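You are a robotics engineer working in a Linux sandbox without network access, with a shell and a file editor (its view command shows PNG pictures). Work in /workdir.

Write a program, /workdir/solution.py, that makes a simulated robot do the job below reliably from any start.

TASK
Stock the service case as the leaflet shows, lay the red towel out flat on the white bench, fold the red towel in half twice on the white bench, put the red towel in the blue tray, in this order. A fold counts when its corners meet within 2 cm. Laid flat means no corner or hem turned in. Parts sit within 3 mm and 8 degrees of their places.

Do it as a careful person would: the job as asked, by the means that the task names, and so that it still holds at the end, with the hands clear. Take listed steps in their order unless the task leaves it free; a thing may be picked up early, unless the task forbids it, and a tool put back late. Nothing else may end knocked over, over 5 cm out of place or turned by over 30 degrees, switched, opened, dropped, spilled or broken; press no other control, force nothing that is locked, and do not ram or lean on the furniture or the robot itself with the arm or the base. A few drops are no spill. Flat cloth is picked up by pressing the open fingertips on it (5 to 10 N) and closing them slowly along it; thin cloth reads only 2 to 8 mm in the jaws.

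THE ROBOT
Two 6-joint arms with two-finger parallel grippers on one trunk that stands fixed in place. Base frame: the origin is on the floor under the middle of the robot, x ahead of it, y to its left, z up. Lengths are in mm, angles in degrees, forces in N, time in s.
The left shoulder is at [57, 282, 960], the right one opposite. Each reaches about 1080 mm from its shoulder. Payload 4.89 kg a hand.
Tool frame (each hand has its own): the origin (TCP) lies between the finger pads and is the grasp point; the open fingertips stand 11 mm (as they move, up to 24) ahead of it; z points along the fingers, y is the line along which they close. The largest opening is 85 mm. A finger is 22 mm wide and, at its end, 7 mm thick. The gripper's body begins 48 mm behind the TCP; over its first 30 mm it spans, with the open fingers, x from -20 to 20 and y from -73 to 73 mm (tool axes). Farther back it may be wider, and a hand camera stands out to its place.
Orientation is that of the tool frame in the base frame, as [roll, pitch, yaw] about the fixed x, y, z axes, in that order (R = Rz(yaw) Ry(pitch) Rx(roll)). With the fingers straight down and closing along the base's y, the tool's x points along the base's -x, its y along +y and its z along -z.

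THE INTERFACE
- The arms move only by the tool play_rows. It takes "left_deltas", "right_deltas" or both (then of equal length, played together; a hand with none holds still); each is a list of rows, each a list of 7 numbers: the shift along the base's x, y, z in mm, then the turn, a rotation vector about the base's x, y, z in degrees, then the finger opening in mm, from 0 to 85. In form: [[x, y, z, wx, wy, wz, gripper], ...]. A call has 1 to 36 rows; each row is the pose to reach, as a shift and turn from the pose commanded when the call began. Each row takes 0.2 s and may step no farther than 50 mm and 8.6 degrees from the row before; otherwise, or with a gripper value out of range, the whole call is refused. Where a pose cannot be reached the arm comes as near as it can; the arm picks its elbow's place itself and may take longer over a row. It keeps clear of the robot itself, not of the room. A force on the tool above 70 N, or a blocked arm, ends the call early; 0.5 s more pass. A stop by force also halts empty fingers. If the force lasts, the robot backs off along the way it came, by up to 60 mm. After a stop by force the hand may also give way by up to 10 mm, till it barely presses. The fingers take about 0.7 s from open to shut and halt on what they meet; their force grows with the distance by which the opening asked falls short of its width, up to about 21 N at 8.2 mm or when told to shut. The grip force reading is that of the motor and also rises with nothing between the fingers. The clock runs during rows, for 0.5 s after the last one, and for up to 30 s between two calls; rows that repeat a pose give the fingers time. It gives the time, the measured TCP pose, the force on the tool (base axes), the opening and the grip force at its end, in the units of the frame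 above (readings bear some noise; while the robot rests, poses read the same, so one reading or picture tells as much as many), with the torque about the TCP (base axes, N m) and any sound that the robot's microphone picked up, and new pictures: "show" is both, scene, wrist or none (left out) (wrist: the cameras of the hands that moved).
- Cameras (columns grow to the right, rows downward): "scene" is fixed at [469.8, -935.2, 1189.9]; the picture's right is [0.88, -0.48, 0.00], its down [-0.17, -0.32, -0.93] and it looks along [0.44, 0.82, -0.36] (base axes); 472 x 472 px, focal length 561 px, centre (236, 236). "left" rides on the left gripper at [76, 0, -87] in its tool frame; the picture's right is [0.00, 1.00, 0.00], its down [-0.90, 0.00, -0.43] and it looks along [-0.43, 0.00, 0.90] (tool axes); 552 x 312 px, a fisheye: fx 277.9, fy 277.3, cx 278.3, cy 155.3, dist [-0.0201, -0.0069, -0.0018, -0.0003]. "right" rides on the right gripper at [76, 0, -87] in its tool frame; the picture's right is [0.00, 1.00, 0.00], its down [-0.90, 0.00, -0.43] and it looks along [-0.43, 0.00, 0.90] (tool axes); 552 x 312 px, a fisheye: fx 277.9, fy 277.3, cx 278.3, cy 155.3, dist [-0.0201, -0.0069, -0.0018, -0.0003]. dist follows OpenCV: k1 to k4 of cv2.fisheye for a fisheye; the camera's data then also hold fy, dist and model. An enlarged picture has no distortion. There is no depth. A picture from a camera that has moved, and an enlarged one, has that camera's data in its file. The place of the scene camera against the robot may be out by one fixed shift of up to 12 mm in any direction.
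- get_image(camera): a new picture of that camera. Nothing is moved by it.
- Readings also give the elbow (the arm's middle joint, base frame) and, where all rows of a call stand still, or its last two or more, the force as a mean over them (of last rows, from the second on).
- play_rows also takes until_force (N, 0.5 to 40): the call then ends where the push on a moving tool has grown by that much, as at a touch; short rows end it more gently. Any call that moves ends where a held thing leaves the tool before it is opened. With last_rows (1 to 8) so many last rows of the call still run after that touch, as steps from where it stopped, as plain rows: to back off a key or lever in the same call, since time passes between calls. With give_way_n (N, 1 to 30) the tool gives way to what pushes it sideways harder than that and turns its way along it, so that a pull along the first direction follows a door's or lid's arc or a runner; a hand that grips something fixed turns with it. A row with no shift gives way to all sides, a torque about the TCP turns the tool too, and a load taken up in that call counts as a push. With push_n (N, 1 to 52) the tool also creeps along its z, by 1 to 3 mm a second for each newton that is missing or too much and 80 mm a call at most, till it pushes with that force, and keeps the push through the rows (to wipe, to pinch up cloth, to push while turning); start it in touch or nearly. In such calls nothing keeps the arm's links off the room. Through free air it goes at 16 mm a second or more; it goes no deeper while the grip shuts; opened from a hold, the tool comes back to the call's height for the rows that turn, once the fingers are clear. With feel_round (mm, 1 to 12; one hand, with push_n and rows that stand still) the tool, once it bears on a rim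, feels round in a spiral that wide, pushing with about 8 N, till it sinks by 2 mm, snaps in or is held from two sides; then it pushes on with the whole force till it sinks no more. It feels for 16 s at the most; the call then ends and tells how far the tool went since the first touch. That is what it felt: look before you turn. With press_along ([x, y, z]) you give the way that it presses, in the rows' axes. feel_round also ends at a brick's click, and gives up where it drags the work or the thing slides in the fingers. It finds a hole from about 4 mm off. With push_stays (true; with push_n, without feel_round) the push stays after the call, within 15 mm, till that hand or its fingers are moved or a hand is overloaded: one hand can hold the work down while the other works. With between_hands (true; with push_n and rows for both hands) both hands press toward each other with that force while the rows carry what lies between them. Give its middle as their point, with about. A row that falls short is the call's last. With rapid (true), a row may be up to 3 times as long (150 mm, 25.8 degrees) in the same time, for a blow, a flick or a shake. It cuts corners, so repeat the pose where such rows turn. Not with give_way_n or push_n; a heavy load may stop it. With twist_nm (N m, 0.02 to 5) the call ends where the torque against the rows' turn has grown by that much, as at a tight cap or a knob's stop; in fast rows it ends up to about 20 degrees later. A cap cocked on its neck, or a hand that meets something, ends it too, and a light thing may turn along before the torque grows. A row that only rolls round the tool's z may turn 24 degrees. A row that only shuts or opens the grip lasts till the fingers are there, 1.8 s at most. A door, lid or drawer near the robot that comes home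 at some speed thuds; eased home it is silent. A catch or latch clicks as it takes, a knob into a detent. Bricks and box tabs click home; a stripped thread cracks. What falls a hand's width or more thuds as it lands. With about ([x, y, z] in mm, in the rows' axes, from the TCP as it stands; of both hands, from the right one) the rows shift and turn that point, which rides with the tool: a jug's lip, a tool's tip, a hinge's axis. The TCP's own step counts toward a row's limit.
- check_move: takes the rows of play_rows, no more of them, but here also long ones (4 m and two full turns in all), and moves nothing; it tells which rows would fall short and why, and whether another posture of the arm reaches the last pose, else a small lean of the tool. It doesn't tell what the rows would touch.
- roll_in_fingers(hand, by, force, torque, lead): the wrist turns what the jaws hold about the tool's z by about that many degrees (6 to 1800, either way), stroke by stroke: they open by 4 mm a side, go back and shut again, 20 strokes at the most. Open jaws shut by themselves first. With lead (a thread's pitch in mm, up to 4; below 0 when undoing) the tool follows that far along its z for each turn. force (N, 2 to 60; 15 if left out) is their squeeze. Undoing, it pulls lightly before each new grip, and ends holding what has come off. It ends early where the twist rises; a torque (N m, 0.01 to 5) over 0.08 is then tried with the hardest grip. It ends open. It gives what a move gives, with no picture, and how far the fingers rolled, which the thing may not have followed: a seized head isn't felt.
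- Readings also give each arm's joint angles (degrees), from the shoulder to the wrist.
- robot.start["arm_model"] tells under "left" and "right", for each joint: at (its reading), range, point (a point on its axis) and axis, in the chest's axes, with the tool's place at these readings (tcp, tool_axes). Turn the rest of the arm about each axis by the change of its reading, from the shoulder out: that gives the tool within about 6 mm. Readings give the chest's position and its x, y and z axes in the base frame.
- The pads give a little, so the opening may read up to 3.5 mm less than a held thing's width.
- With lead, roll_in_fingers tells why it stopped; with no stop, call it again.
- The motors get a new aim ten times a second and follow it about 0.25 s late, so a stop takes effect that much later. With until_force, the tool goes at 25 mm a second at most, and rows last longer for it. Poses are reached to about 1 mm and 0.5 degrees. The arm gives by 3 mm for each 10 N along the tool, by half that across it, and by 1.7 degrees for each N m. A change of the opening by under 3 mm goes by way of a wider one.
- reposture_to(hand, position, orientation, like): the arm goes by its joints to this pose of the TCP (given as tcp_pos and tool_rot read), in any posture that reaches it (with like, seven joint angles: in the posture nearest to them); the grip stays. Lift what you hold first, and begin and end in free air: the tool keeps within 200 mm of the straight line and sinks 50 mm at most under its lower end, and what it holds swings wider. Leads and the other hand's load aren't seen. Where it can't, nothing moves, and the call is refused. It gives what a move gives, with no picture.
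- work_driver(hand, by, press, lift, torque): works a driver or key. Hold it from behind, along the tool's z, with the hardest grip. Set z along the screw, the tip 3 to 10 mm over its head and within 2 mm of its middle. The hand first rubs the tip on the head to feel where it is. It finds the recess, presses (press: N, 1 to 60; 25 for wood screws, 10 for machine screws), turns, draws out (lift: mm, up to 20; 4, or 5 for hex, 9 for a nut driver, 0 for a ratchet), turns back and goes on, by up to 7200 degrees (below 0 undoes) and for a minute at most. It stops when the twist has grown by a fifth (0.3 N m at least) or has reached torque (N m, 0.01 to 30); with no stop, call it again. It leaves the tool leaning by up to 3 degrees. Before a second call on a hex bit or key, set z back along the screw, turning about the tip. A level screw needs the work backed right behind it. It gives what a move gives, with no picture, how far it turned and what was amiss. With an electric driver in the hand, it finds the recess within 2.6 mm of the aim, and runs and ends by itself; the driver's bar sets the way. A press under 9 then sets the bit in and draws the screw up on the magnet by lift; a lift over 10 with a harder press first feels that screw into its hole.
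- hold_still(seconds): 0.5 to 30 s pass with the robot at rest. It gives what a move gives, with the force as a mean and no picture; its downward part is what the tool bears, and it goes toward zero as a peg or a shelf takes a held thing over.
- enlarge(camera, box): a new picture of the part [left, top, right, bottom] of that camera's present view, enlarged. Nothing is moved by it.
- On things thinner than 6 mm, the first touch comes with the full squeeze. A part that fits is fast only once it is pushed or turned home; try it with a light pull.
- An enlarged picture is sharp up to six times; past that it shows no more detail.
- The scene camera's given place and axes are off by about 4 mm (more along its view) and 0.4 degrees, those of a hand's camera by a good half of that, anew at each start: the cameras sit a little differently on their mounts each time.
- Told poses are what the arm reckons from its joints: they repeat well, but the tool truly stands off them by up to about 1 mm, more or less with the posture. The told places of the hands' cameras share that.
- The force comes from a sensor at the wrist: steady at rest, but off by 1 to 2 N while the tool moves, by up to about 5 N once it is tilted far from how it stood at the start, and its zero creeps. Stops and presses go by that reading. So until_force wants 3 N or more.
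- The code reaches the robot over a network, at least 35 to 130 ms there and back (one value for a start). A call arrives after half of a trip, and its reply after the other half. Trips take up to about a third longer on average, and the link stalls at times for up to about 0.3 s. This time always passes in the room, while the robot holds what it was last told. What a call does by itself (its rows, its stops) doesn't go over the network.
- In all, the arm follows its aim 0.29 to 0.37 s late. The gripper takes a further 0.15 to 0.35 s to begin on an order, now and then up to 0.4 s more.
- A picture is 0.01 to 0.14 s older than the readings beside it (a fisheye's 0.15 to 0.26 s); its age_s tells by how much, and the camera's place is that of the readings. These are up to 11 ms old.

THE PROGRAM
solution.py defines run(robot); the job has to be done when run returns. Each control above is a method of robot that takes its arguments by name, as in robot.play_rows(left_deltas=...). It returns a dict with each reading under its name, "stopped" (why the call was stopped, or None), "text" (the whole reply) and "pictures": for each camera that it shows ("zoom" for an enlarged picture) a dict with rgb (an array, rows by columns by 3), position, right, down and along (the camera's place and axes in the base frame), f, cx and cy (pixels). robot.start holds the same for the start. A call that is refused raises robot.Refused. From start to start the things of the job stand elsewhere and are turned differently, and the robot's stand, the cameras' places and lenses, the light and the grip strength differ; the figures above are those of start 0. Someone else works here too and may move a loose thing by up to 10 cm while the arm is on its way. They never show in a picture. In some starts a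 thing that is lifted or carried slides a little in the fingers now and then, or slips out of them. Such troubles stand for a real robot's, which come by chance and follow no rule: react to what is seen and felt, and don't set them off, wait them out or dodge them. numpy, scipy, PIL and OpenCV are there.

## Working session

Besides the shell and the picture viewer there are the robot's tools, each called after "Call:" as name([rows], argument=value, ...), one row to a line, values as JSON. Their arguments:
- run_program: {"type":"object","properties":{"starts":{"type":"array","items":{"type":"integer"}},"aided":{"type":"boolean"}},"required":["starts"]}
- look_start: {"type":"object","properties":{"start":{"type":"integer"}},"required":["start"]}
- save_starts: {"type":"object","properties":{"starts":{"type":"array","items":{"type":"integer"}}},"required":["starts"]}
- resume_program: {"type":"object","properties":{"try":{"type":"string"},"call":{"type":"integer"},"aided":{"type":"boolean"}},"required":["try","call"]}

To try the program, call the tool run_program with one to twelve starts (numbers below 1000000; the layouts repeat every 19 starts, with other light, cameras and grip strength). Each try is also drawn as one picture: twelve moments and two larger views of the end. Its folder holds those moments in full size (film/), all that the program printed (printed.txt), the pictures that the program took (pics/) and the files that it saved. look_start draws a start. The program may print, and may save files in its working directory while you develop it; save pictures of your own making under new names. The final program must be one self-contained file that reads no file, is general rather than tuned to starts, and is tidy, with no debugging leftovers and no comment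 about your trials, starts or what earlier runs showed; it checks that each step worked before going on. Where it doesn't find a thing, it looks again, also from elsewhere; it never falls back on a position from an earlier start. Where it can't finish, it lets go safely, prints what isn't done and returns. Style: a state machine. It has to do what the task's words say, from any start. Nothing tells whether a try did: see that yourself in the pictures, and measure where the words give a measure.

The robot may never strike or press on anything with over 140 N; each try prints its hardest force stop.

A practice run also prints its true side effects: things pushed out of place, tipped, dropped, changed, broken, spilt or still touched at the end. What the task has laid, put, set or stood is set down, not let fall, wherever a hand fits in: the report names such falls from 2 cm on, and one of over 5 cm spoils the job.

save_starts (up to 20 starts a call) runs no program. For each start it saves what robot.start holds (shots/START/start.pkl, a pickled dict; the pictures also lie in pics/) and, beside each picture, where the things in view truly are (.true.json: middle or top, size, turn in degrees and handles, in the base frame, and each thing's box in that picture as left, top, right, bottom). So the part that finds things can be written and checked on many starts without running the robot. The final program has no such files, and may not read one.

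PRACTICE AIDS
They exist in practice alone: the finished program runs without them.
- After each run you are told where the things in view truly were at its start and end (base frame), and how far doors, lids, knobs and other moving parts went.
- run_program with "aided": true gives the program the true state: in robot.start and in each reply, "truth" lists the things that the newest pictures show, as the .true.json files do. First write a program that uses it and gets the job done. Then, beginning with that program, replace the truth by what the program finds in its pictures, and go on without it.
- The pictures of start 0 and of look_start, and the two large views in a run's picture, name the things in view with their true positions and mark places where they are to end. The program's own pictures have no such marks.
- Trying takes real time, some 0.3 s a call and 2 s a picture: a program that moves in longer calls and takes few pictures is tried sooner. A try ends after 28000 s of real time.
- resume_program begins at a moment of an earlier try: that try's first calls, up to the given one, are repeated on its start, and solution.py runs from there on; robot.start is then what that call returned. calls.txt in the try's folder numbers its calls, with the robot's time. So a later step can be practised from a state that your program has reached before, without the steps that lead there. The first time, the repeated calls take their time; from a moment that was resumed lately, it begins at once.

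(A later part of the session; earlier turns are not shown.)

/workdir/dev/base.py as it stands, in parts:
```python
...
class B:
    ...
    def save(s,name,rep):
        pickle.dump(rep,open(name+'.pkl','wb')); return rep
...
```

View /workdir/v/m.png

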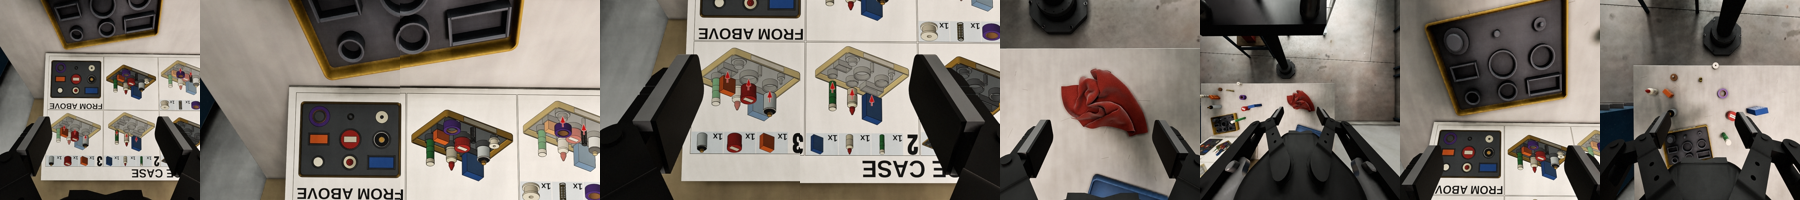

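```bash
cd /workdir && python3 - <<'E'
from PIL import Image
a=Image.open('runs/002_start0/pics/003_zoom.png').rotate(180).crop((0,0,330,320)); b=Image.open('runs/002_start0/pics/004_zoom.png').rotate(180).crop((0,0,552,320)); c=Image.open('runs/002_start0/pics/005_zoom.png').rotate(180).crop((0,110,330,430))
W=Image.new('RGB',(1212,320)); W.paste(c,(0,0)); W.paste(b,(330,0)); W.paste(a,(882,0)); W.save('v/m.png')
E
```

```text
(no output)
```

View /workdir/v/m.png

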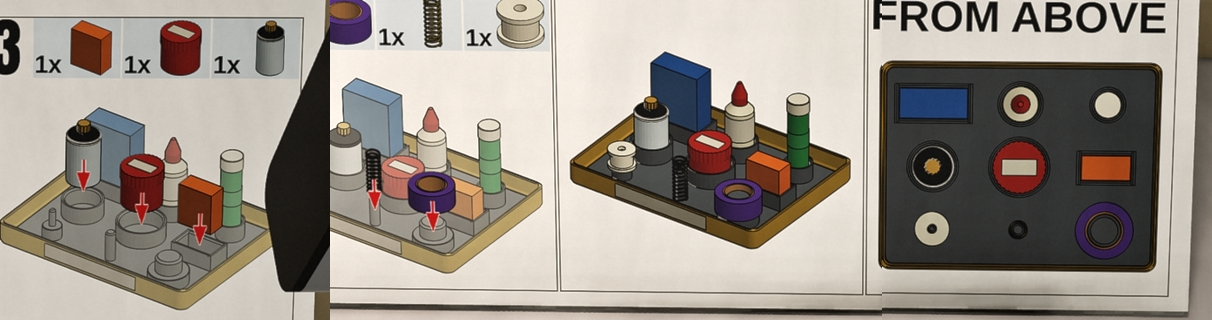

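```bash
cd /workdir && ls -la src dev && wc -l src/* && cat dev/mk.sh && cat dev/hook.py dev/tail.py
```

```text
dev:
total 316
drwxr-xr-x 2 agent agent   4096 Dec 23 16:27 .
drwxr-xr-x 9 agent agent   4096 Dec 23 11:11 ..
-rw-r--r-- 1 agent agent 101918 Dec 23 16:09 _all.py
-rw-r--r-- 1 agent agent   4357 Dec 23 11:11 aided1.py
-rw-r--r-- 1 agent agent   1873 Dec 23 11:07 base.py
-rw-r--r-- 1 agent agent   2668 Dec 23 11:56 cloth0.py
-rw-r--r-- 1 agent agent   1685 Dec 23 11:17 collect.py
-rw-r--r-- 1 agent agent   1534 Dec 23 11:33 e1.py
-rw-r--r-- 1 agent agent    649 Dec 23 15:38 e10.py
-rw-r--r-- 1 agent agent    693 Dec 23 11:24 e2.py
-rw-r--r-- 1 agent agent   2658 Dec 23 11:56 e3.py
-rw-r--r-- 1 agent agent    932 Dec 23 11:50 e4.py
-rw-r--r-- 1 agent agent   1153 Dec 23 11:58 e5.py
-rw-r--r-- 1 agent agent   3617 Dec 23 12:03 e6.py
-rw-r--r-- 1 agent agent   3343 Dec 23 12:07 e6lib.py
-rw-r--r-- 1 agent agent   1508 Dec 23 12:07 e7.py
-rw-r--r-- 1 agent agent    695 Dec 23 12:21 e8.py
-rw-r--r-- 1 agent agent   1133 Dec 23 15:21 e9.py
-rw-r--r-- 1 agent agent   1557 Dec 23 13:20 f1.py
-rw-r--r-- 1 agent agent    746 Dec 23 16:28 folds.py
-rw-r--r-- 1 agent agent   5360 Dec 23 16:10 hook.py
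-rw-r--r-- 1 agent agent   1035 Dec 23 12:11 layouts.py
-rw-r--r-- 1 agent agent   2848 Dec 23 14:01 lib.py
-rw-r--r-- 1 agent agent   4359 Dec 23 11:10 meas_case.py
-rw-r--r-- 1 agent agent    863 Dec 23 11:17 meas_parts.py
-rwxr-xr-x 1 agent agent    142 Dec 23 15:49 mk.sh
-rw-r--r-- 1 agent agent   1010 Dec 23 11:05 mont.py
-rw-r--r-- 1 agent agent   1362 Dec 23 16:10 names.py
-rwxr-xr-x 1 agent agent    365 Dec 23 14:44 ps.sh
-rwxr-xr-x 1 agent agent    179 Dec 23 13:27 res.sh
-rw-r--r-- 1 agent agent   1706 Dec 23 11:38 resume.py
-rw-r--r-- 1 agent agent    600 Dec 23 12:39 show.py
-rw-r--r-- 1 agent agent    553 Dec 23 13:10 slides.py
-rw-r--r-- 1 agent agent   1135 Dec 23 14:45 snaps.py
-rw-r--r-- 1 agent agent    341 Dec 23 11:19 t1.py
-rw-r--r-- 1 agent agent    749 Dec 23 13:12 t10.py
-rw-r--r-- 1 agent agent    444 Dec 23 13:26 t11.py
-rw-r--r-- 1 agent agent   1753 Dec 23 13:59 t12.py
-rw-r--r-- 1 agent agent    915 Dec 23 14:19 t13.py
-rw-r--r-- 1 agent agent    569 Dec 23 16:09 t14.py
-rw-r--r-- 1 agent agent   1512 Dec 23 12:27 t2.py
-rw-r--r-- 1 agent agent    708 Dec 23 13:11 t3.py
-rw-r--r-- 1 agent agent   1755 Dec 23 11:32 t4.py
-rw-r--r-- 1 agent agent   2247 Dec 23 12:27 t5.py
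-rw-r--r-- 1 agent agent    609 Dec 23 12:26 t6.py
-rw-r--r-- 1 agent agent    287 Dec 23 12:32 t7.py
-rw-r--r-- 1 agent agent    458 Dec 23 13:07 t8.py
-rw-r--r-- 1 agent agent    443 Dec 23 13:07 t9.py
-rw-r--r-- 1 agent agent    208 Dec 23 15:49 tail.py
-rwxr-xr-x 1 agent agent    314 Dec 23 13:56 tl.sh
-rw-r--r-- 1 agent agent    599 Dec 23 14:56 towel_only.py
-rw-r--r-- 1 agent agent    936 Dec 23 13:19 zs.py

src:
total 132
drwxr-xr-x 2 agent agent  4096 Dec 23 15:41 .
drwxr-xr-x 9 agent agent  4096 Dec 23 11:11 ..
-rw-r--r-- 1 agent agent  2029 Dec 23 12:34 10_geometry.py
-rw-r--r-- 1 agent agent 11680 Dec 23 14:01 20_robot.py
-rw-r--r-- 1 agent agent  9997 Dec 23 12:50 30_shapes.py
-rw-r--r-- 1 agent agent 12387 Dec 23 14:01 40_vision.py
-rw-r--r-- 1 agent agent  6397 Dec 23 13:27 50_finding.py
-rw-r--r-- 1 agent agent  7344 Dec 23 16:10 55_scene.py
-rw-r--r-- 1 agent agent 13182 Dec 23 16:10 60_stocking.py
-rw-r--r-- 1 agent agent  7038 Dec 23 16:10 70_outline.py
-rw-r--r-- 1 agent agent  6120 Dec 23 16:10 80_towel.py
-rw-r--r-- 1 agent agent  8139 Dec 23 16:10 82_spreading.py
-rw-r--r-- 1 agent agent  8105 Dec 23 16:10 84_folding.py
-rw-r--r-- 1 agent agent  3519 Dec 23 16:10 86_tray.py
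-rw-r--r-- 1 agent agent  8338 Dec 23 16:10 90_job.py
    82 src/10_geometry.py
   230 src/20_robot.py
   218 src/30_shapes.py
   226 src/40_vision.py
   130 src/50_finding.py
   141 src/55_scene.py
   249 src/60_stocking.py
   119 src/70_outline.py
   116 src/80_towel.py
   152 src/82_spreading.py
   142 src/84_folding.py
    68 src/86_tray.py
   204 src/90_job.py
  2077 total
#!/bin/sh
cd /workdir; cat src/*.py dev/hook.py "$@" dev/tail.py > solution.py; python3 -c "import ast;ast.parse(open('solution.py').read())"

# ---- development only: log every view
import pickle as _pk, json as _js
_LOG=open('views.jsonl','w'); _TAG=['']; _N=[0]
_look=Rig.look
def _logged(self,hand,box):
    v=_look(self,hand,box)
    import sys as _s
    f=_s._getframe(1); names=[]
    while f and len(names)<4:
        if not f.f_code.co_name.startswith(('<','look_at')): names.append(f.f_code.co_name)
        f=f.f_back
    v.n=_N[0]
    _LOG.write(_js.dumps(dict(n=_N[0],tag=_TAG[0],by=names,hand=hand,t=self.reading['time'],tool=v.tool.tolist(),gap=v.gap,mount=self.mount[hand].tolist(),err=self.mount_error[hand].tolist(),bal=list(self.balance[hand])))+'\n'); _LOG.flush(); _N[0]+=1
    return v
Rig.look=_logged

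_play=Rig.play
def _checked(self,tracks,**o):
    r=_play(self,tracks,**o)
    if not o and (r or any(length((self.pose(h)-t[-1][0])[:3,3])>8 for h,t in tracks.items())):
        print('SHORT',self.reading['time'],[l for l in self.reading['text'].split('\n') if len(l.split(':')[0])>20 and 'joints allow' not in l],r)
    return r
Rig.play=_checked

_RIG=[None]; _DBG=open('log.txt','w')
np.set_printoptions(precision=1,suppress=True,linewidth=200,legacy='1.25')
_init0=Rig.__init__
def _init1(self,robot): _init0(self,robot); _RIG[0]=self
Rig.__init__=_init1
def log(*a):
    print(_RIG[0].reading['time'] if _RIG[0] else 0,'v%d'%_N[0],*[round(float(x),2) if isinstance(x,(float,np.floating)) else x for x in a],file=_DBG,flush=True)
def snap(tag,box=(0,120,320,440)):
    r=_RIG[0].robot.enlarge(camera='scene',box=list(box))
    t=[t for t in r.get('truth',[]) if t['name']=='red towel']
    log(tag,t and (str(np.int_(t[0]['own_corners']).tolist()).replace(' ',''),t[0]['lies_open']),[_RIG[0].gap(h) for h in HANDS])

_T={}
class _Spy:
    def __init__(s,r): s._r=r; s.note(r.start)
    def note(s,rep):
        if isinstance(rep,dict):
            for t in rep.get('truth') or []: _T[t['name']]=t
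        return rep
    def __getattr__(s,n):
        f=getattr(s._r,n)
        return f if n in('start','Refused') else (lambda **k: s.note(f(**k)))
_init2=Rig.__init__
def _init3(self,robot): _init2(self,robot); self.robot=_Spy(robot)
Rig.__init__=_init3
def true_error(part,pose):
    t=_T.get(part.name)
    if not t: return ''
    return 'E%s tilt %.1f/%.1f yaw %.0f'%(placed(pose,(0,0,part.shape.height/2))-t['centre'],angle_between(pose[:3,2],UP),t.get('tilt',0),wrapped(bearing(pose[:3,0])-t['yaw'],180)*(part.period>0))
def report(): pass
def true_hold(part,tool):
    t=_T.get(part.name)
    return 'H%s'%placed(inverse(tool),t['centre']) if t else ''
def true_aim(part,pose,case,facing):
    t,c=_T.get(part.name),_T.get('service case')
    if not t or not c: return ''
    yaw=bearing(case[:3,0]); yaw+=wrapped(c['yaw']-yaw,90)
    seat=placed(shift(*c['centre'])@turn(z=yaw),part.seat)-placed(case,part.seat)
    mid=t['centre']-placed(pose,(0,0,part.shape.height/2))
    return '%.2f %.2f %.2f %.2f'%(*placed(inverse(facing),seat)[:2],*placed(inverse(facing),mid)[:2])
_C=[0]; _STATES={}
_sg=_Spy.__getattr__
def _counted(s,n):
    if n not in('start','Refused'): _C[0]+=1
    return _sg(s,n)
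_Spy.__getattr__=_counted
_note=_Spy.note
def _moved(s,rep):
    if isinstance(rep,dict) and _RIG[0] and min(_RIG[0].grip.values())>0:
        for t in rep.get('truth') or []:
            o=_T.get(t['name'])
            if o and 'centre' in t and 'centre' in o and abs(t['centre'][2]-o['centre'][2])<3 and length(np.subtract(t['centre'],o['centre']))>20 and 'towel' not in t['name']: log('MOVED',t['name'],o['centre'],t['centre'])
    return _note(s,rep)
_Spy.note=_moved
def note_state(job,state):
    log('STATE',state.__name__,'call',_C[0]); sc=job.scene
    _STATES[_C[0]]=_pk.dumps(dict(state=state.__name__,scene={k:getattr(sc,k) for k in 'bench case tray edge towel lane'.split()},parts=[(p.pose,p.seated) for p in (*sc.parts,sc.stand)],
        rig={k:getattr(job.rig,k) for k in 'mount mount_error balance grip'.split()},start={k:v for k,v in job.rig.robot.start.items() if k!='pictures'} if not _START else _START,
        lens={h:{k:(v if k!='rgb' else v.shape) for k,v in job.rig.lens[h].items()} for h in HANDS},home=job.tray.home,progress=job.progress,sides=job.sides,holds=dict(sc.towel_holds),sp={k:getattr(job.spreader,k) for k in ('span','drop','twists')},open_side=getattr(job.folder,'open_side',1),outline=job.outline and {k:v for k,v in job.outline.__dict__.items() if k not in('plan','shade','depth')}))
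    _pk.dump(_STATES,open('states.pkl','wb'))
_START={}
def resume_job(robot,run,call,state=None):
    import glob
    S=_pk.loads(_pk.load(open(glob.glob('/workdir/runs/'+run+'*/states.pkl')[0],'rb'))[call]); now=dict(robot.start); _START.update(S['start']); _C[0]=call
    robot.start.update(S['start']); robot.start['pictures']={h:dict(l,rgb=np.full(l['rgb'],128,np.uint8)) for h,l in S['lens'].items()}
    job=Job(robot); job.rig.__dict__.update(S['rig']); job.rig.reading=now; sc=job.scene; sc.__dict__.update(S['scene']); job.tray.home=S['home']
    for p,(a,b) in zip((*sc.parts,sc.stand),S['parts']): p.pose,p.seated=a,b
    job.folder.open_side=S['open_side']; job.progress,job.sides=S['progress'],S['sides']; sc.towel_holds.update(S['holds']); job.spreader.__dict__.update(S['sp'])
    if S['outline']: job.outline=Outline.__new__(Outline); job.outline.__dict__.update(S['outline'])
    return job,getattr(job,state or S['state'])

_run=run
def run(robot):
    try: _run(robot)
    except Exception as e:
        import traceback
        print('CRASH',repr(e)[:200],[(f.name,f.lineno) for f in traceback.extract_tb(e.__traceback__)][-5:])
```

```bash
cd /workdir && cat src/10_geometry.py src/20_robot.py src/30_shapes.py
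```

```text
"""Stocks the service case, lays the red towel flat, folds it twice and puts it in the blue tray.

Lengths are in mm, angles in degrees, forces in N. A pose is a 4 x 4 matrix in the base frame.
"""
import itertools
from collections import Counter
from dataclasses import dataclass

import cv2
import numpy as np
from scipy import ndimage
from scipy.spatial.transform import Rotation

HANDS = ("left", "right")
UP = np.array([0.0, 0.0, 1.0])


# ---------------------------------------------------------------- geometry

def shift(x=0.0, y=0.0, z=0.0):
    pose = np.eye(4)
    pose[:3, 3] = x, y, z
    return pose


def turn(x=0.0, y=0.0, z=0.0):
    """The pose that turns by this rotation vector."""
    pose = np.eye(4)
    pose[:3, :3] = cv2.Rodrigues(np.radians([x, y, z]))[0]
    return pose


def turn_about(point, vector):
    return shift(*point) @ turn(*vector) @ shift(*-np.asarray(point))


def inverse(pose):
    return np.linalg.inv(pose)


def placed(pose, points):
    return np.asarray(points) @ pose[:3, :3].T + pose[:3, 3]


def rotation_vector(pose):
    return Rotation.from_matrix(pose[:3, :3]).as_rotvec(degrees=True)


def length(vectors):
    return np.linalg.norm(vectors, axis=-1)


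def unit(vectors):
    return vectors / np.maximum(length(vectors), 1e-9)[..., None]


def wrapped(angle, period=360.0):
    return (angle + period / 2) % period - period / 2


def bearing(vector):
    return float(np.degrees(np.arctan2(vector[1], vector[0])))


def heading(angle):
    return np.array([np.cos(np.radians(angle)), np.sin(np.radians(angle))])


def angle_between(a, b):
    return np.degrees(np.arccos(np.clip((unit(a) * unit(b)).sum(-1), -1, 1)))


def swing(a, b):
    """The shortest turn that takes direction a to direction b."""
    return turn(*(unit(np.cross(a, b)) * angle_between(a, b)))


def tool_pose(position, yaw=0.0, lean=0.0):
    """Fingers down, the camera facing along yaw, the fingertips swung that way by lean."""
    return shift(*position) @ turn(z=yaw) @ turn(y=180.0 - lean)


# ---------------------------------------------------------------- the robot

WIDE_OPEN = 85.0
PAD_HALF_WIDTH = 11.0
KNUCKLE_RADIUS = 75.0
HAND_SPINE = ((0, 0, -70), (35, 0, -100), (0, 0, -170))
SIDE = {"left": 1, "right": -1}


class Trouble(Exception):
    """A step did not go as planned."""


def other_hand(hand):
    return HANDS[hand == "left"]


def fingertip(gap):
    """How far the fingertips stand ahead of the TCP at this opening."""
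    return np.sqrt(57.0 ** 2 - (gap / 2 - 5.5) ** 2) - 33.0


def hand_boxes(gap):
    """The hand as boxes in its tool frame: rows of low corner and high corner."""
    tip, inner = fingertip(gap), gap / 2
    finger = [((-11, inner, tip - 40), (11, inner + 7.5, tip)),
              ((-8, inner, tip - 42), (8, inner + 14, tip - 6)),
              ((-15, inner, tip - 62), (15, inner + 33, tip - 40)),
              ((-20, inner + 5, -100), (20, max(inner + 33, 60), tip - 62))]
    mirrored = [((a[0], -b[1], a[2]), (b[0], -a[1], b[2])) for a, b in finger]
    body = [((-20, -68, -100), (20, 68, -48)), ((-39, -39, -300), (39, 39, -98)),
            ((-56, -18, -119), (-29, 18, -81)), ((30, -15, -125), (99, 15, -82))]
    return np.array(finger + mirrored + body, float)


def hand_distance(boxes, points):
    """Distance from points in the tool frame to the nearest box; below 0 inside."""
    beyond = np.maximum(boxes[:, None, 0] - points, points - boxes[:, None, 1])
    return (length(np.maximum(beyond, 0)) + np.minimum(beyond.max(-1), 0)).min(0)


class Arm:
    """What one arm can reach in the posture that it starts in."""

    def __init__(self, model, chest):
        points, axes = np.array(model["point"]) + chest, unit(np.array(model["axis"]))
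        across = axes[1]
        flat = points - np.outer(points @ across, across)
        self.base, self.bench_edge = points[0], 590.0
        self.offset = (points[5] - points[0]) @ across
        self.upper, self.fore = length(flat[3] - flat[1]), length(flat[4] - flat[3])
        self.wrist = abs((points[6] - points[5]) @ axes[5])
        self.hand = abs((np.array(model["tcp"]) + chest - points[5]) @ axes[6])
        self.bend_limit, self.roll_limit = model["range"][4][1], model["range"][6][1]

    def azimuth(self, pose):
        centre = pose[:3, 3] - self.hand * pose[:3, 2] - self.base
        return bearing(centre) - np.degrees(np.arcsin(self.offset / max(length(centre[:2]), 200.0)))

    def knuckles(self, pose):
        """The middles of the three wrist joints, from the forearm's end outward."""
        across = np.append(heading(self.azimuth(pose) + 90), 0)
        last = pose[:3, 3] - self.hand * pose[:3, 2]
        middle = last - self.wrist * unit(np.cross(pose[:3, 2], across))
        return np.array([middle - self.offset * across, middle, last])

    def slack(self, pose):
        """Room to spare at this tool pose; below 0 where the arm cannot take it or would meet the bench."""
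        knuckles = self.knuckles(pose)
        outward = np.append(heading(self.azimuth(pose)), 0)
        end, link = knuckles[0] - self.base, knuckles[2] - knuckles[1]
        span = length(end)
        opening = np.arccos(np.clip((span ** 2 + self.fore ** 2 - self.upper ** 2) / (2 * span * self.fore), -1, 1))
        bend = np.degrees(np.arctan2(end @ outward, end[2]) + opening + np.arctan2(link[2], link @ outward))
        roll = angle_between(pose[:3, 0], -link)
        sideways = abs(90 - angle_between(pose[:3, 2], np.cross(UP, outward)))
        over_bench = np.hypot(np.maximum(self.bench_edge - knuckles[:, 0], 0), np.maximum(knuckles[:, 2] - BENCH_HEIGHT, 0))
        return min(self.upper + self.fore - 8 - span, span - 260, 3 * (self.bend_limit - 4 - bend),
                   3 * (self.roll_limit - 6 - roll), 3 * (68 - sideways), over_bench.min() - KNUCKLE_RADIUS)

    def reaching(self, tips, gap=0.0, level=False):
        """The tool pose for this pose of the fingertips, leant outward as far as the reach needs; else None.

        With level, it leans only about the line along which the fingers close.
        """
        axis = np.append(heading(self.azimuth(tips) + 90), 0)
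        if level:
            axis = tips[:3, 1] * np.sign(tips[:3, 1] @ axis)
        for lean in range(0, 38 if level else 52, 2):
            pose = turn_about(tips[:3, 3], -lean * axis) @ tips @ shift(z=-fingertip(gap))
            if self.slack(pose) > 3:
                return pose
        return None

    def path(self, start, end):
        """A straight path as a function of 0..1 that rolls the wrist the way its range allows."""
        def split(pose):
            lean = swing(-UP, pose[:3, 2])
            middle = self.azimuth(pose)
            yaw = middle + wrapped(bearing(-(inverse(lean) @ pose)[:3, 0]) - middle)
            return np.r_[pose[:3, 3], rotation_vector(lean), yaw]

        def at(share):
            v = first + share * (last - first)
            return shift(*v[:3]) @ turn(*v[3:6]) @ tool_pose((0, 0, 0), v[6])

        first, last = split(start), split(end)
        change = last - first
        return at, length(change[:3]), length(change[3:6]) + abs(change[6])


class Rig:
    """The robot's controls, in terms of poses."""

    def __init__(self, robot):
        self.robot = robot
        self.reading = robot.start
        chest = np.array(robot.start["chest position"])
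        self.arm = {hand: Arm(robot.start["arm_model"][hand], chest) for hand in HANDS}
        self.grip = {hand: min(self.gap(hand), WIDE_OPEN) for hand in HANDS}
        self.lens = robot.start["pictures"]
        self.mount = {hand: inverse(self.pose(hand)) @ camera_pose(self.lens[hand]) for hand in HANDS}
        self.mount_error = {hand: np.eye(4) for hand in HANDS}
        self.balance = {hand: white_balance(self.lens[hand]["rgb"]) for hand in HANDS}

    def pose(self, hand):
        pose = shift(*self.reading[hand + "_tcp_pos"])
        pose[:3, :3] = Rotation.from_euler("xyz", self.reading[hand + "_tool_rot"], degrees=True).as_matrix()
        return pose

    def gap(self, hand):
        return self.reading[hand + "_finger_gap"]

    def force(self, hand):
        return np.array(self.reading[hand + "_force"])

    def arms_apart(self, poses):
        """Whether the wrists and hands keep clear of each other at these two tool poses."""
        left, right = (np.vstack([self.arm[hand].knuckles(poses[hand]), placed(poses[hand], HAND_SPINE)]) for hand in HANDS)
        return length(left[:, None] - right).min() > 135

    def play(self, tracks, **options):
        """Plays, for each hand, a list of (pose, opening). Returns why it stopped early, or None."""
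        count = len(next(iter(tracks.values())))
        origin = {hand: self.pose(hand) for hand in tracks}
        done = 0
        while done < count:
            rows = {hand: [] for hand in tracks}
            for index in range(done, min(done + 36, count)):
                for hand, track in tracks.items():
                    pose, self.grip[hand] = track[index]
                    rows[hand].append([float(v) for v in (
                        *(pose[:3, 3] - origin[hand][:3, 3]),
                        *rotation_vector(pose @ inverse(origin[hand])), self.grip[hand])])
                done = index + 1
                if any(length(np.array(r[-1][3:6])) > 120 for r in rows.values()):
                    break
            self.reading = self.robot.play_rows(**{hand + "_deltas": r for hand, r in rows.items()}, **options)
            if self.reading["stopped"]:
                return self.reading["stopped"]
            origin = {hand: track[done - 1][0] for hand, track in tracks.items()}
        return None

    def move(self, goals, speed=220.0, grip=None, rest=0, **options):
        """Moves hands together along straight lines through their goal poses."""
        goals = {hand: [self.pose(hand), *np.reshape(poses, (-1, 4, 4))] for hand, poses in goals.items()}
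        tracks = {hand: [] for hand in goals}
        for leg in range(1, len(next(iter(goals.values())))):
            paths = {hand: self.arm[hand].path(*poses[leg - 1:leg + 1]) for hand, poses in goals.items()}
            count = max(int(np.ceil(max(way / (0.2 * speed), angle / 7.5, 1))) for _, way, angle in paths.values())
            for hand, (at, _, _) in paths.items():
                opening = self.grip[hand] if grip is None else grip
                tracks[hand] += [(at(row / count), opening) for row in range(1, count + 1)]
        return self.play({hand: track + track[-1:] * rest for hand, track in tracks.items()}, **options)

    def go(self, goals, speed=220.0, grip=None, rest=0):
        """A move through free air, which has to arrive."""
        stopped = self.move(goals, speed, grip, rest)
        for hand, poses in goals.items():
            if stopped or length((self.pose(hand) - np.reshape(poses, (-1, 4, 4))[-1])[:3, 3]) > 8:
                raise Trouble(stopped or f"the {hand} hand did not get where it was sent")

    def raised(self, hand, pose, height):
        """The pose lifted to at least this height, drawn toward the shoulder as far as the reach needs."""
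        arm, pose = self.arm[hand], shift(z=max(height - pose[2, 3], 0)) @ pose
        inward = unit(arm.base[:2] - pose[:2, 3])
        nearer = (shift(*(inward * way)) @ pose for way in range(0, 300, 4))
        return next((near for near in nearer if arm.slack(near) > 2), pose)

    def travel(self, goals, height, grip=None, speed=220.0):
        """Rises to a height, crosses over and comes down to the goals."""
        self.go({hand: [self.raised(hand, self.pose(hand), height), self.raised(hand, goal, height), goal]
                 for hand, goal in goals.items()}, speed, grip, rest=1)

    def park(self, hand):
        goal = tool_pose((520, SIDE[hand] * 470, 1050))
        if length((self.pose(hand) - goal)[:3, 3]) > 20:
            self.travel({hand: goal}, BENCH_HEIGHT + 170)

    def settle(self, hand, goal):
        """Takes out what is left between the hand and its goal in free air."""
        for _ in range(3):
            error = inverse(goal) @ self.pose(hand)
            if length(error[:3, 3]) < 0.3 and length(rotation_vector(error)) < 0.3:
                break
            self.move({hand: goal}, speed=60, rest=1)

    def set_grip(self, hands, opening, steps=1):
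        self.play({hand: [(self.pose(hand), gap) for gap in
                          [*np.linspace(np.clip(self.gap(hand), 0, WIDE_OPEN), opening, steps + 1)[1:], opening, opening]]
                   for hand in hands})

    def look(self, hand, box):
        """An enlarged picture of a part of the hand camera's view."""
        picture = self.robot.enlarge(camera=hand, box=[int(v) for v in box])["pictures"]["zoom"]
        return View(picture, hand, self.pose(hand), self.gap(hand), self.mount[hand], self.mount_error[hand], self.balance[hand])

    def look_at(self, hand, points, margin=15.0):
        """An enlarged picture that holds these points with a margin round them."""
        lens = self.lens[hand]
        seen = placed(inverse(self.pose(hand) @ self.mount[hand]), np.reshape(points, (-1, 3)))
        angle = np.radians(angle_between(seen, UP))
        angle = angle * np.polyval([*lens["dist"][::-1], 1], angle ** 2)
        pixels = unit(seen[:, :2]) * angle[:, None] * lens["f"] + (lens["cx"], lens["cy"])
        size = np.array(lens["rgb"].shape[1::-1])
        middle = np.clip((pixels.max(0) + pixels.min(0)) / 2, 30, size - 30)
        half = np.maximum(np.ptp(pixels, axis=0) / 2 + margin * lens["f"] / length(seen).mean(), 46)
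        return self.look(hand, [*np.maximum(middle - half, 0), *np.minimum(middle + half, size)])


# ---------------------------------------------------------------- the things

def spaced(low, high, step):
    count = max(int(round((high - low) / step)), 1)
    return low + (np.arange(count) + 0.5) * (high - low) / count


def ring(radius, step):
    angles = spaced(0, 2 * np.pi, min(step / radius, 0.5))
    return np.c_[np.cos(angles), np.sin(angles), 0 * angles]


@dataclass
class Round:
    """An upright cylinder or blunt cone, maybe bored through."""
    colour: str
    bottom: float
    top: float
    radius: float
    top_radius: float = None
    bore: float = 0.0
    at: tuple = (0.0, 0.0)
    footed: bool = True

    def __post_init__(self):
        self.top_radius = self.top_radius or self.radius
        self.origin = np.append(self.at, 0.0)

    def radius_at(self, z):
        return np.interp(z, [self.bottom, self.top], [self.radius, self.top_radius])

    def depth(self, points):
        r, z = length(points[..., :2] - self.at), points[..., 2]
        depth = np.minimum(self.radius_at(z) - r, np.minimum(z - self.bottom, self.top - z))
        return np.minimum(depth, r - self.bore) if self.bore else depth

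    def edges(self, eye, step):
        rims = [(self.top_radius, self.top), (self.bore, self.top), (self.radius * self.footed, self.bottom)]
        for radius, z in rims:
            if radius:
                out = ring(radius, step)
                yield self.origin + radius * out + z * UP, np.cross(UP, out)
        taper = (self.top_radius - self.radius) / (self.top - self.bottom)
        cosine = (self.radius + taper * (eye[2] - self.bottom)) / max(length(eye[:2] - self.at), 1e-6)
        if abs(cosine) < 0.9:
            foreshortening = length(unit(eye - self.origin)[:2])
            z = spaced(self.bottom, self.top, step / foreshortening)[:, None]
            for side in (1, -1):
                out = np.append(heading(bearing(eye[:2] - self.at) + side * np.degrees(np.arccos(cosine))), 0)
                yield self.origin + self.radius_at(z) * out + z * UP, unit(taper * out + UP) + 0 * z

    def skin(self, step):
        for z in spaced(self.bottom, self.top, step):
            yield self.origin + self.radius_at(z) * ring(self.radius_at(z), step) + z * UP
        for outer, z in ((self.top_radius, self.top), (self.radius, self.bottom)):
            for radius in spaced(self.bore, outer, step):
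                yield self.origin + radius * ring(radius, step) + z * UP


@dataclass
class Block:
    """An upright box with blunt corners, or only its four walls."""
    colour: str
    bottom: float
    top: float
    half: tuple
    wall: float = 0.0
    at: tuple = (0.0, 0.0)
    footed: bool = True
    corner: float = 0.5

    def depth(self, points):
        inward, z = (self.half - np.abs(points[..., :2] - self.at)).min(-1), points[..., 2]
        depth = np.minimum(inward, np.minimum(z - self.bottom, self.top - z))
        return np.minimum(depth, self.wall - inward) if self.wall else depth

    def frame(self, inset, z, step):
        for axis, side in itertools.product((0, 1), (1, -1)):
            reach = self.half[axis] - max(inset, self.corner)
            along = spaced(-reach, reach, step)[:, None]
            middle = np.append(self.at, z) + side * (self.half[1 - axis] - inset) * np.eye(3)[1 - axis]
            yield middle + along * np.eye(3)[axis], np.eye(3)[axis] + 0 * along

    def edges(self, eye, step):
        yield from self.frame(0, self.top, step)
        if self.wall:
            yield from self.frame(self.wall, self.top, step)
        if self.footed:
            yield from self.frame(0, self.bottom, step)
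            z = spaced(self.bottom, self.top, step / max(length(unit(eye)[:2]), 0.1))[:, None]
            for signs in itertools.product((1, -1), repeat=2):
                yield np.append(np.multiply(signs, self.half) + self.at, 0) + z * UP, UP + 0 * z

    def skin(self, step):
        levels = [(0, z) for z in spaced(self.bottom, self.top, step)]
        levels += itertools.product(spaced(0, self.wall or min(self.half), step), (self.top, self.bottom))
        for inset, z in levels:
            yield from (points for points, _ in self.frame(inset, z, step))


class Shape:
    """A rigid thing made of Rounds and Blocks; its origin is the middle of its foot."""

    def __init__(self, *pieces, step=1.5):
        self.pieces, self.step = pieces, step
        skins = [np.vstack(list(piece.skin(2.5 * step))) for piece in pieces]
        points = np.vstack(skins)
        outside = self.depth(points) < 0.1
        self.points = points[outside]
        self.colours = np.repeat([piece.colour for piece in pieces], [len(s) for s in skins])[outside]
        self.height = max(piece.top for piece in pieces)
        self.size = length(np.ptp(self.points, axis=0))

    def depth(self, points):
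        return np.max([piece.depth(points) for piece in self.pieces], axis=0)

    def hides(self, points, eye):
        """Which points, given in the shape's frame, the shape hides from the eye."""
        rays = unit(eye - points)
        box = np.array([[self.points.min(0), self.points.max(0)]])
        near, far = (t[0] for t in ray_spans(box, points, rays))
        near = np.maximum(near, 0)
        hidden = far > near
        steps = near[hidden, None] + (far - near)[hidden, None] * np.linspace(0.01, 1, 30) ** 1.5
        hidden[hidden] = (self.depth(points[hidden, None] + rays[hidden, None] * steps[..., None]) > 0.1).any(1)
        return hidden

    def edges(self, eye):
        lines = [line for piece in self.pieces for line in piece.edges(eye, self.step)]
        return np.vstack([line[0] for line in lines]), np.vstack([line[1] for line in lines])


def ray_spans(boxes, starts, rays):
    """Where each ray enters and leaves each box."""
    spans = (boxes[:, :, None] - starts) / np.where(np.abs(rays) < 1e-9, 1e-9, rays)
    return spans.min(1).max(-1), spans.max(1).min(-1)


@dataclass(eq=False)
class Part:
    name: str
    shape: Shape
    seat: tuple = None        # where its foot belongs in the case
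    mark: tuple = None        # the colour to spot it by, and that colour's height
    grip_heights: tuple = ()  # of the fingertips over its foot
    period: float = 0.0       # the turn after which it looks the same; 0 if any
    boxy: bool = False
    pose: np.ndarray = None   # where it stands; None while that is not known
    seated: bool = False

    @property
    def entry(self):
        """The height of the peg or the rim that it meets first; the pegs are in the case's front row."""
        return PEG_TOP if self.seat[1] < 0 else CASE_RIM


CASE_FLOOR, CASE_SHOULDER, CASE_RIM, PEG_TOP = 5.0, 17.0, 22.0, 32.0
COLUMN, ROW = 64.0, 47.0


def leaflet():
    """The parts in the order of the leaflet's steps, with their seats as it shows them from above."""
    return [
        Part("swab tube", Shape(Round("green", 0, 71, 9.5), Round("white", 71, 82, 10)),
             (COLUMN, ROW, CASE_FLOOR), ("green", 35), (28, 57)),
        Part("rod oil bottle", Shape(Round("white", 0, 47, 13), Round("white", 47, 54, 13, 6.8, footed=False),
                                     Round("red", 54, 63, 6.5), Round("red", 63, 76, 6.5, 1.8, footed=False)),
             (0, ROW, CASE_FLOOR), ("red", 63), (21, 31)),
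        Part("belt carton", Shape(Block("blue", 0, 70, (25, 11))),
             (-COLUMN, ROW, CASE_FLOOR), ("blue", 40), (32, 43, 52), 180, True),
        Part("fuse carton", Shape(Block("orange", 0, 40, (18, 9))),
             (COLUMN, 0, CASE_FLOOR), ("orange", 22), (19, 25), 180, True),
        Part("grease pot", Shape(Round("red", 0, 26, 19), Round("red", 26, 37, 19.8),
                                 Block("white", 37, 37.2, (14, 6), footed=False)),
             (0, 0, CASE_FLOOR), ("red", 20), (19,), 180),
        Part("spare feed motor", Shape(Round("steel", 0, 44, 15.4), Round("dark", 44, 47, 15.4),
                                       Round("brass", 51, 58, 6)),
             (-COLUMN, 0, CASE_FLOOR), ("brass", 55), (20, 32)),
        Part("small tape roll", Shape(Round("purple", 0, 19, 21.5, bore=14.2), Round("any", 0, 19, 14.2, bore=12.7)),
             (COLUMN, -ROW, CASE_SHOULDER), ("purple", 12), (2.5, 7)),
        Part("idler spring", Shape(Round("brass", 0, 41.5, 7.1, bore=5.6)),
             (0, -ROW, CASE_FLOOR), ("brass", 21), (14, 24)),
        Part("flanged idler", Shape(Round("white", 0, 3, 13, bore=3.5), Round("white", 3, 15, 10.5, bore=3.5),
                                    Round("white", 15, 18, 13, bore=3.5)),
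             (-COLUMN, -ROW, CASE_SHOULDER), ("hole", 18), (1.5,)),
    ]


def cup(column, row, bore):
    return Round("dark", CASE_FLOOR, 21, bore + 2.6, bore=bore, at=(column * COLUMN, row * ROW), footed=False)


def bay(column, row, half):
    return Block("dark", CASE_FLOOR, 21, tuple(np.add(half, 2.8)), 2.8, (column * COLUMN, row * ROW), False, 3)


def peg(column, top, radius):
    return Round("dark", CASE_FLOOR, top, radius, at=(column * COLUMN, -ROW), footed=False)


CASE = Shape(Block("brass", 0, CASE_RIM, (103, 78), 3, footed=False, corner=10),
             cup(1, 1, 10.3), cup(0, 1, 13.8), cup(0, 0, 19.8), cup(-1, 0, 16.3),
             bay(-1, 1, (25.7, 11.7)), bay(1, 0, (18.7, 9.7)),
             peg(1, CASE_SHOULDER, 19), peg(1, 31, 12.1), peg(0, 32, 4.6), peg(-1, CASE_SHOULDER, 8.8), peg(-1, 31, 3),
             step=3.0)
SPRING_STAND = Shape(Round("orange", 0, 6, 16), Round("any", 6, 17, 4, footed=False))
TRAY = Shape(Block("blue", 0, 30, (115, 95), 4, footed=False, corner=14), step=5.0)
BENCH_HALF = (345.0, 610.0)
BENCH = Shape(Block("any", -30, 0, BENCH_HALF, footed=False), step=10.0)
BENCH_HEIGHT = 740.0


def pad_sides(gap):
    """The bright side faces of the two finger pads, in the tool frame turned by 90 degrees about its y."""
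    return Shape(*(Block("any", 10, 11, (16.9, 2.55), at=(19.35 - fingertip(gap), side * (gap / 2 + 4.18)),
                         footed=False, corner=1) for side in (1, -1)), step=0.8)
```

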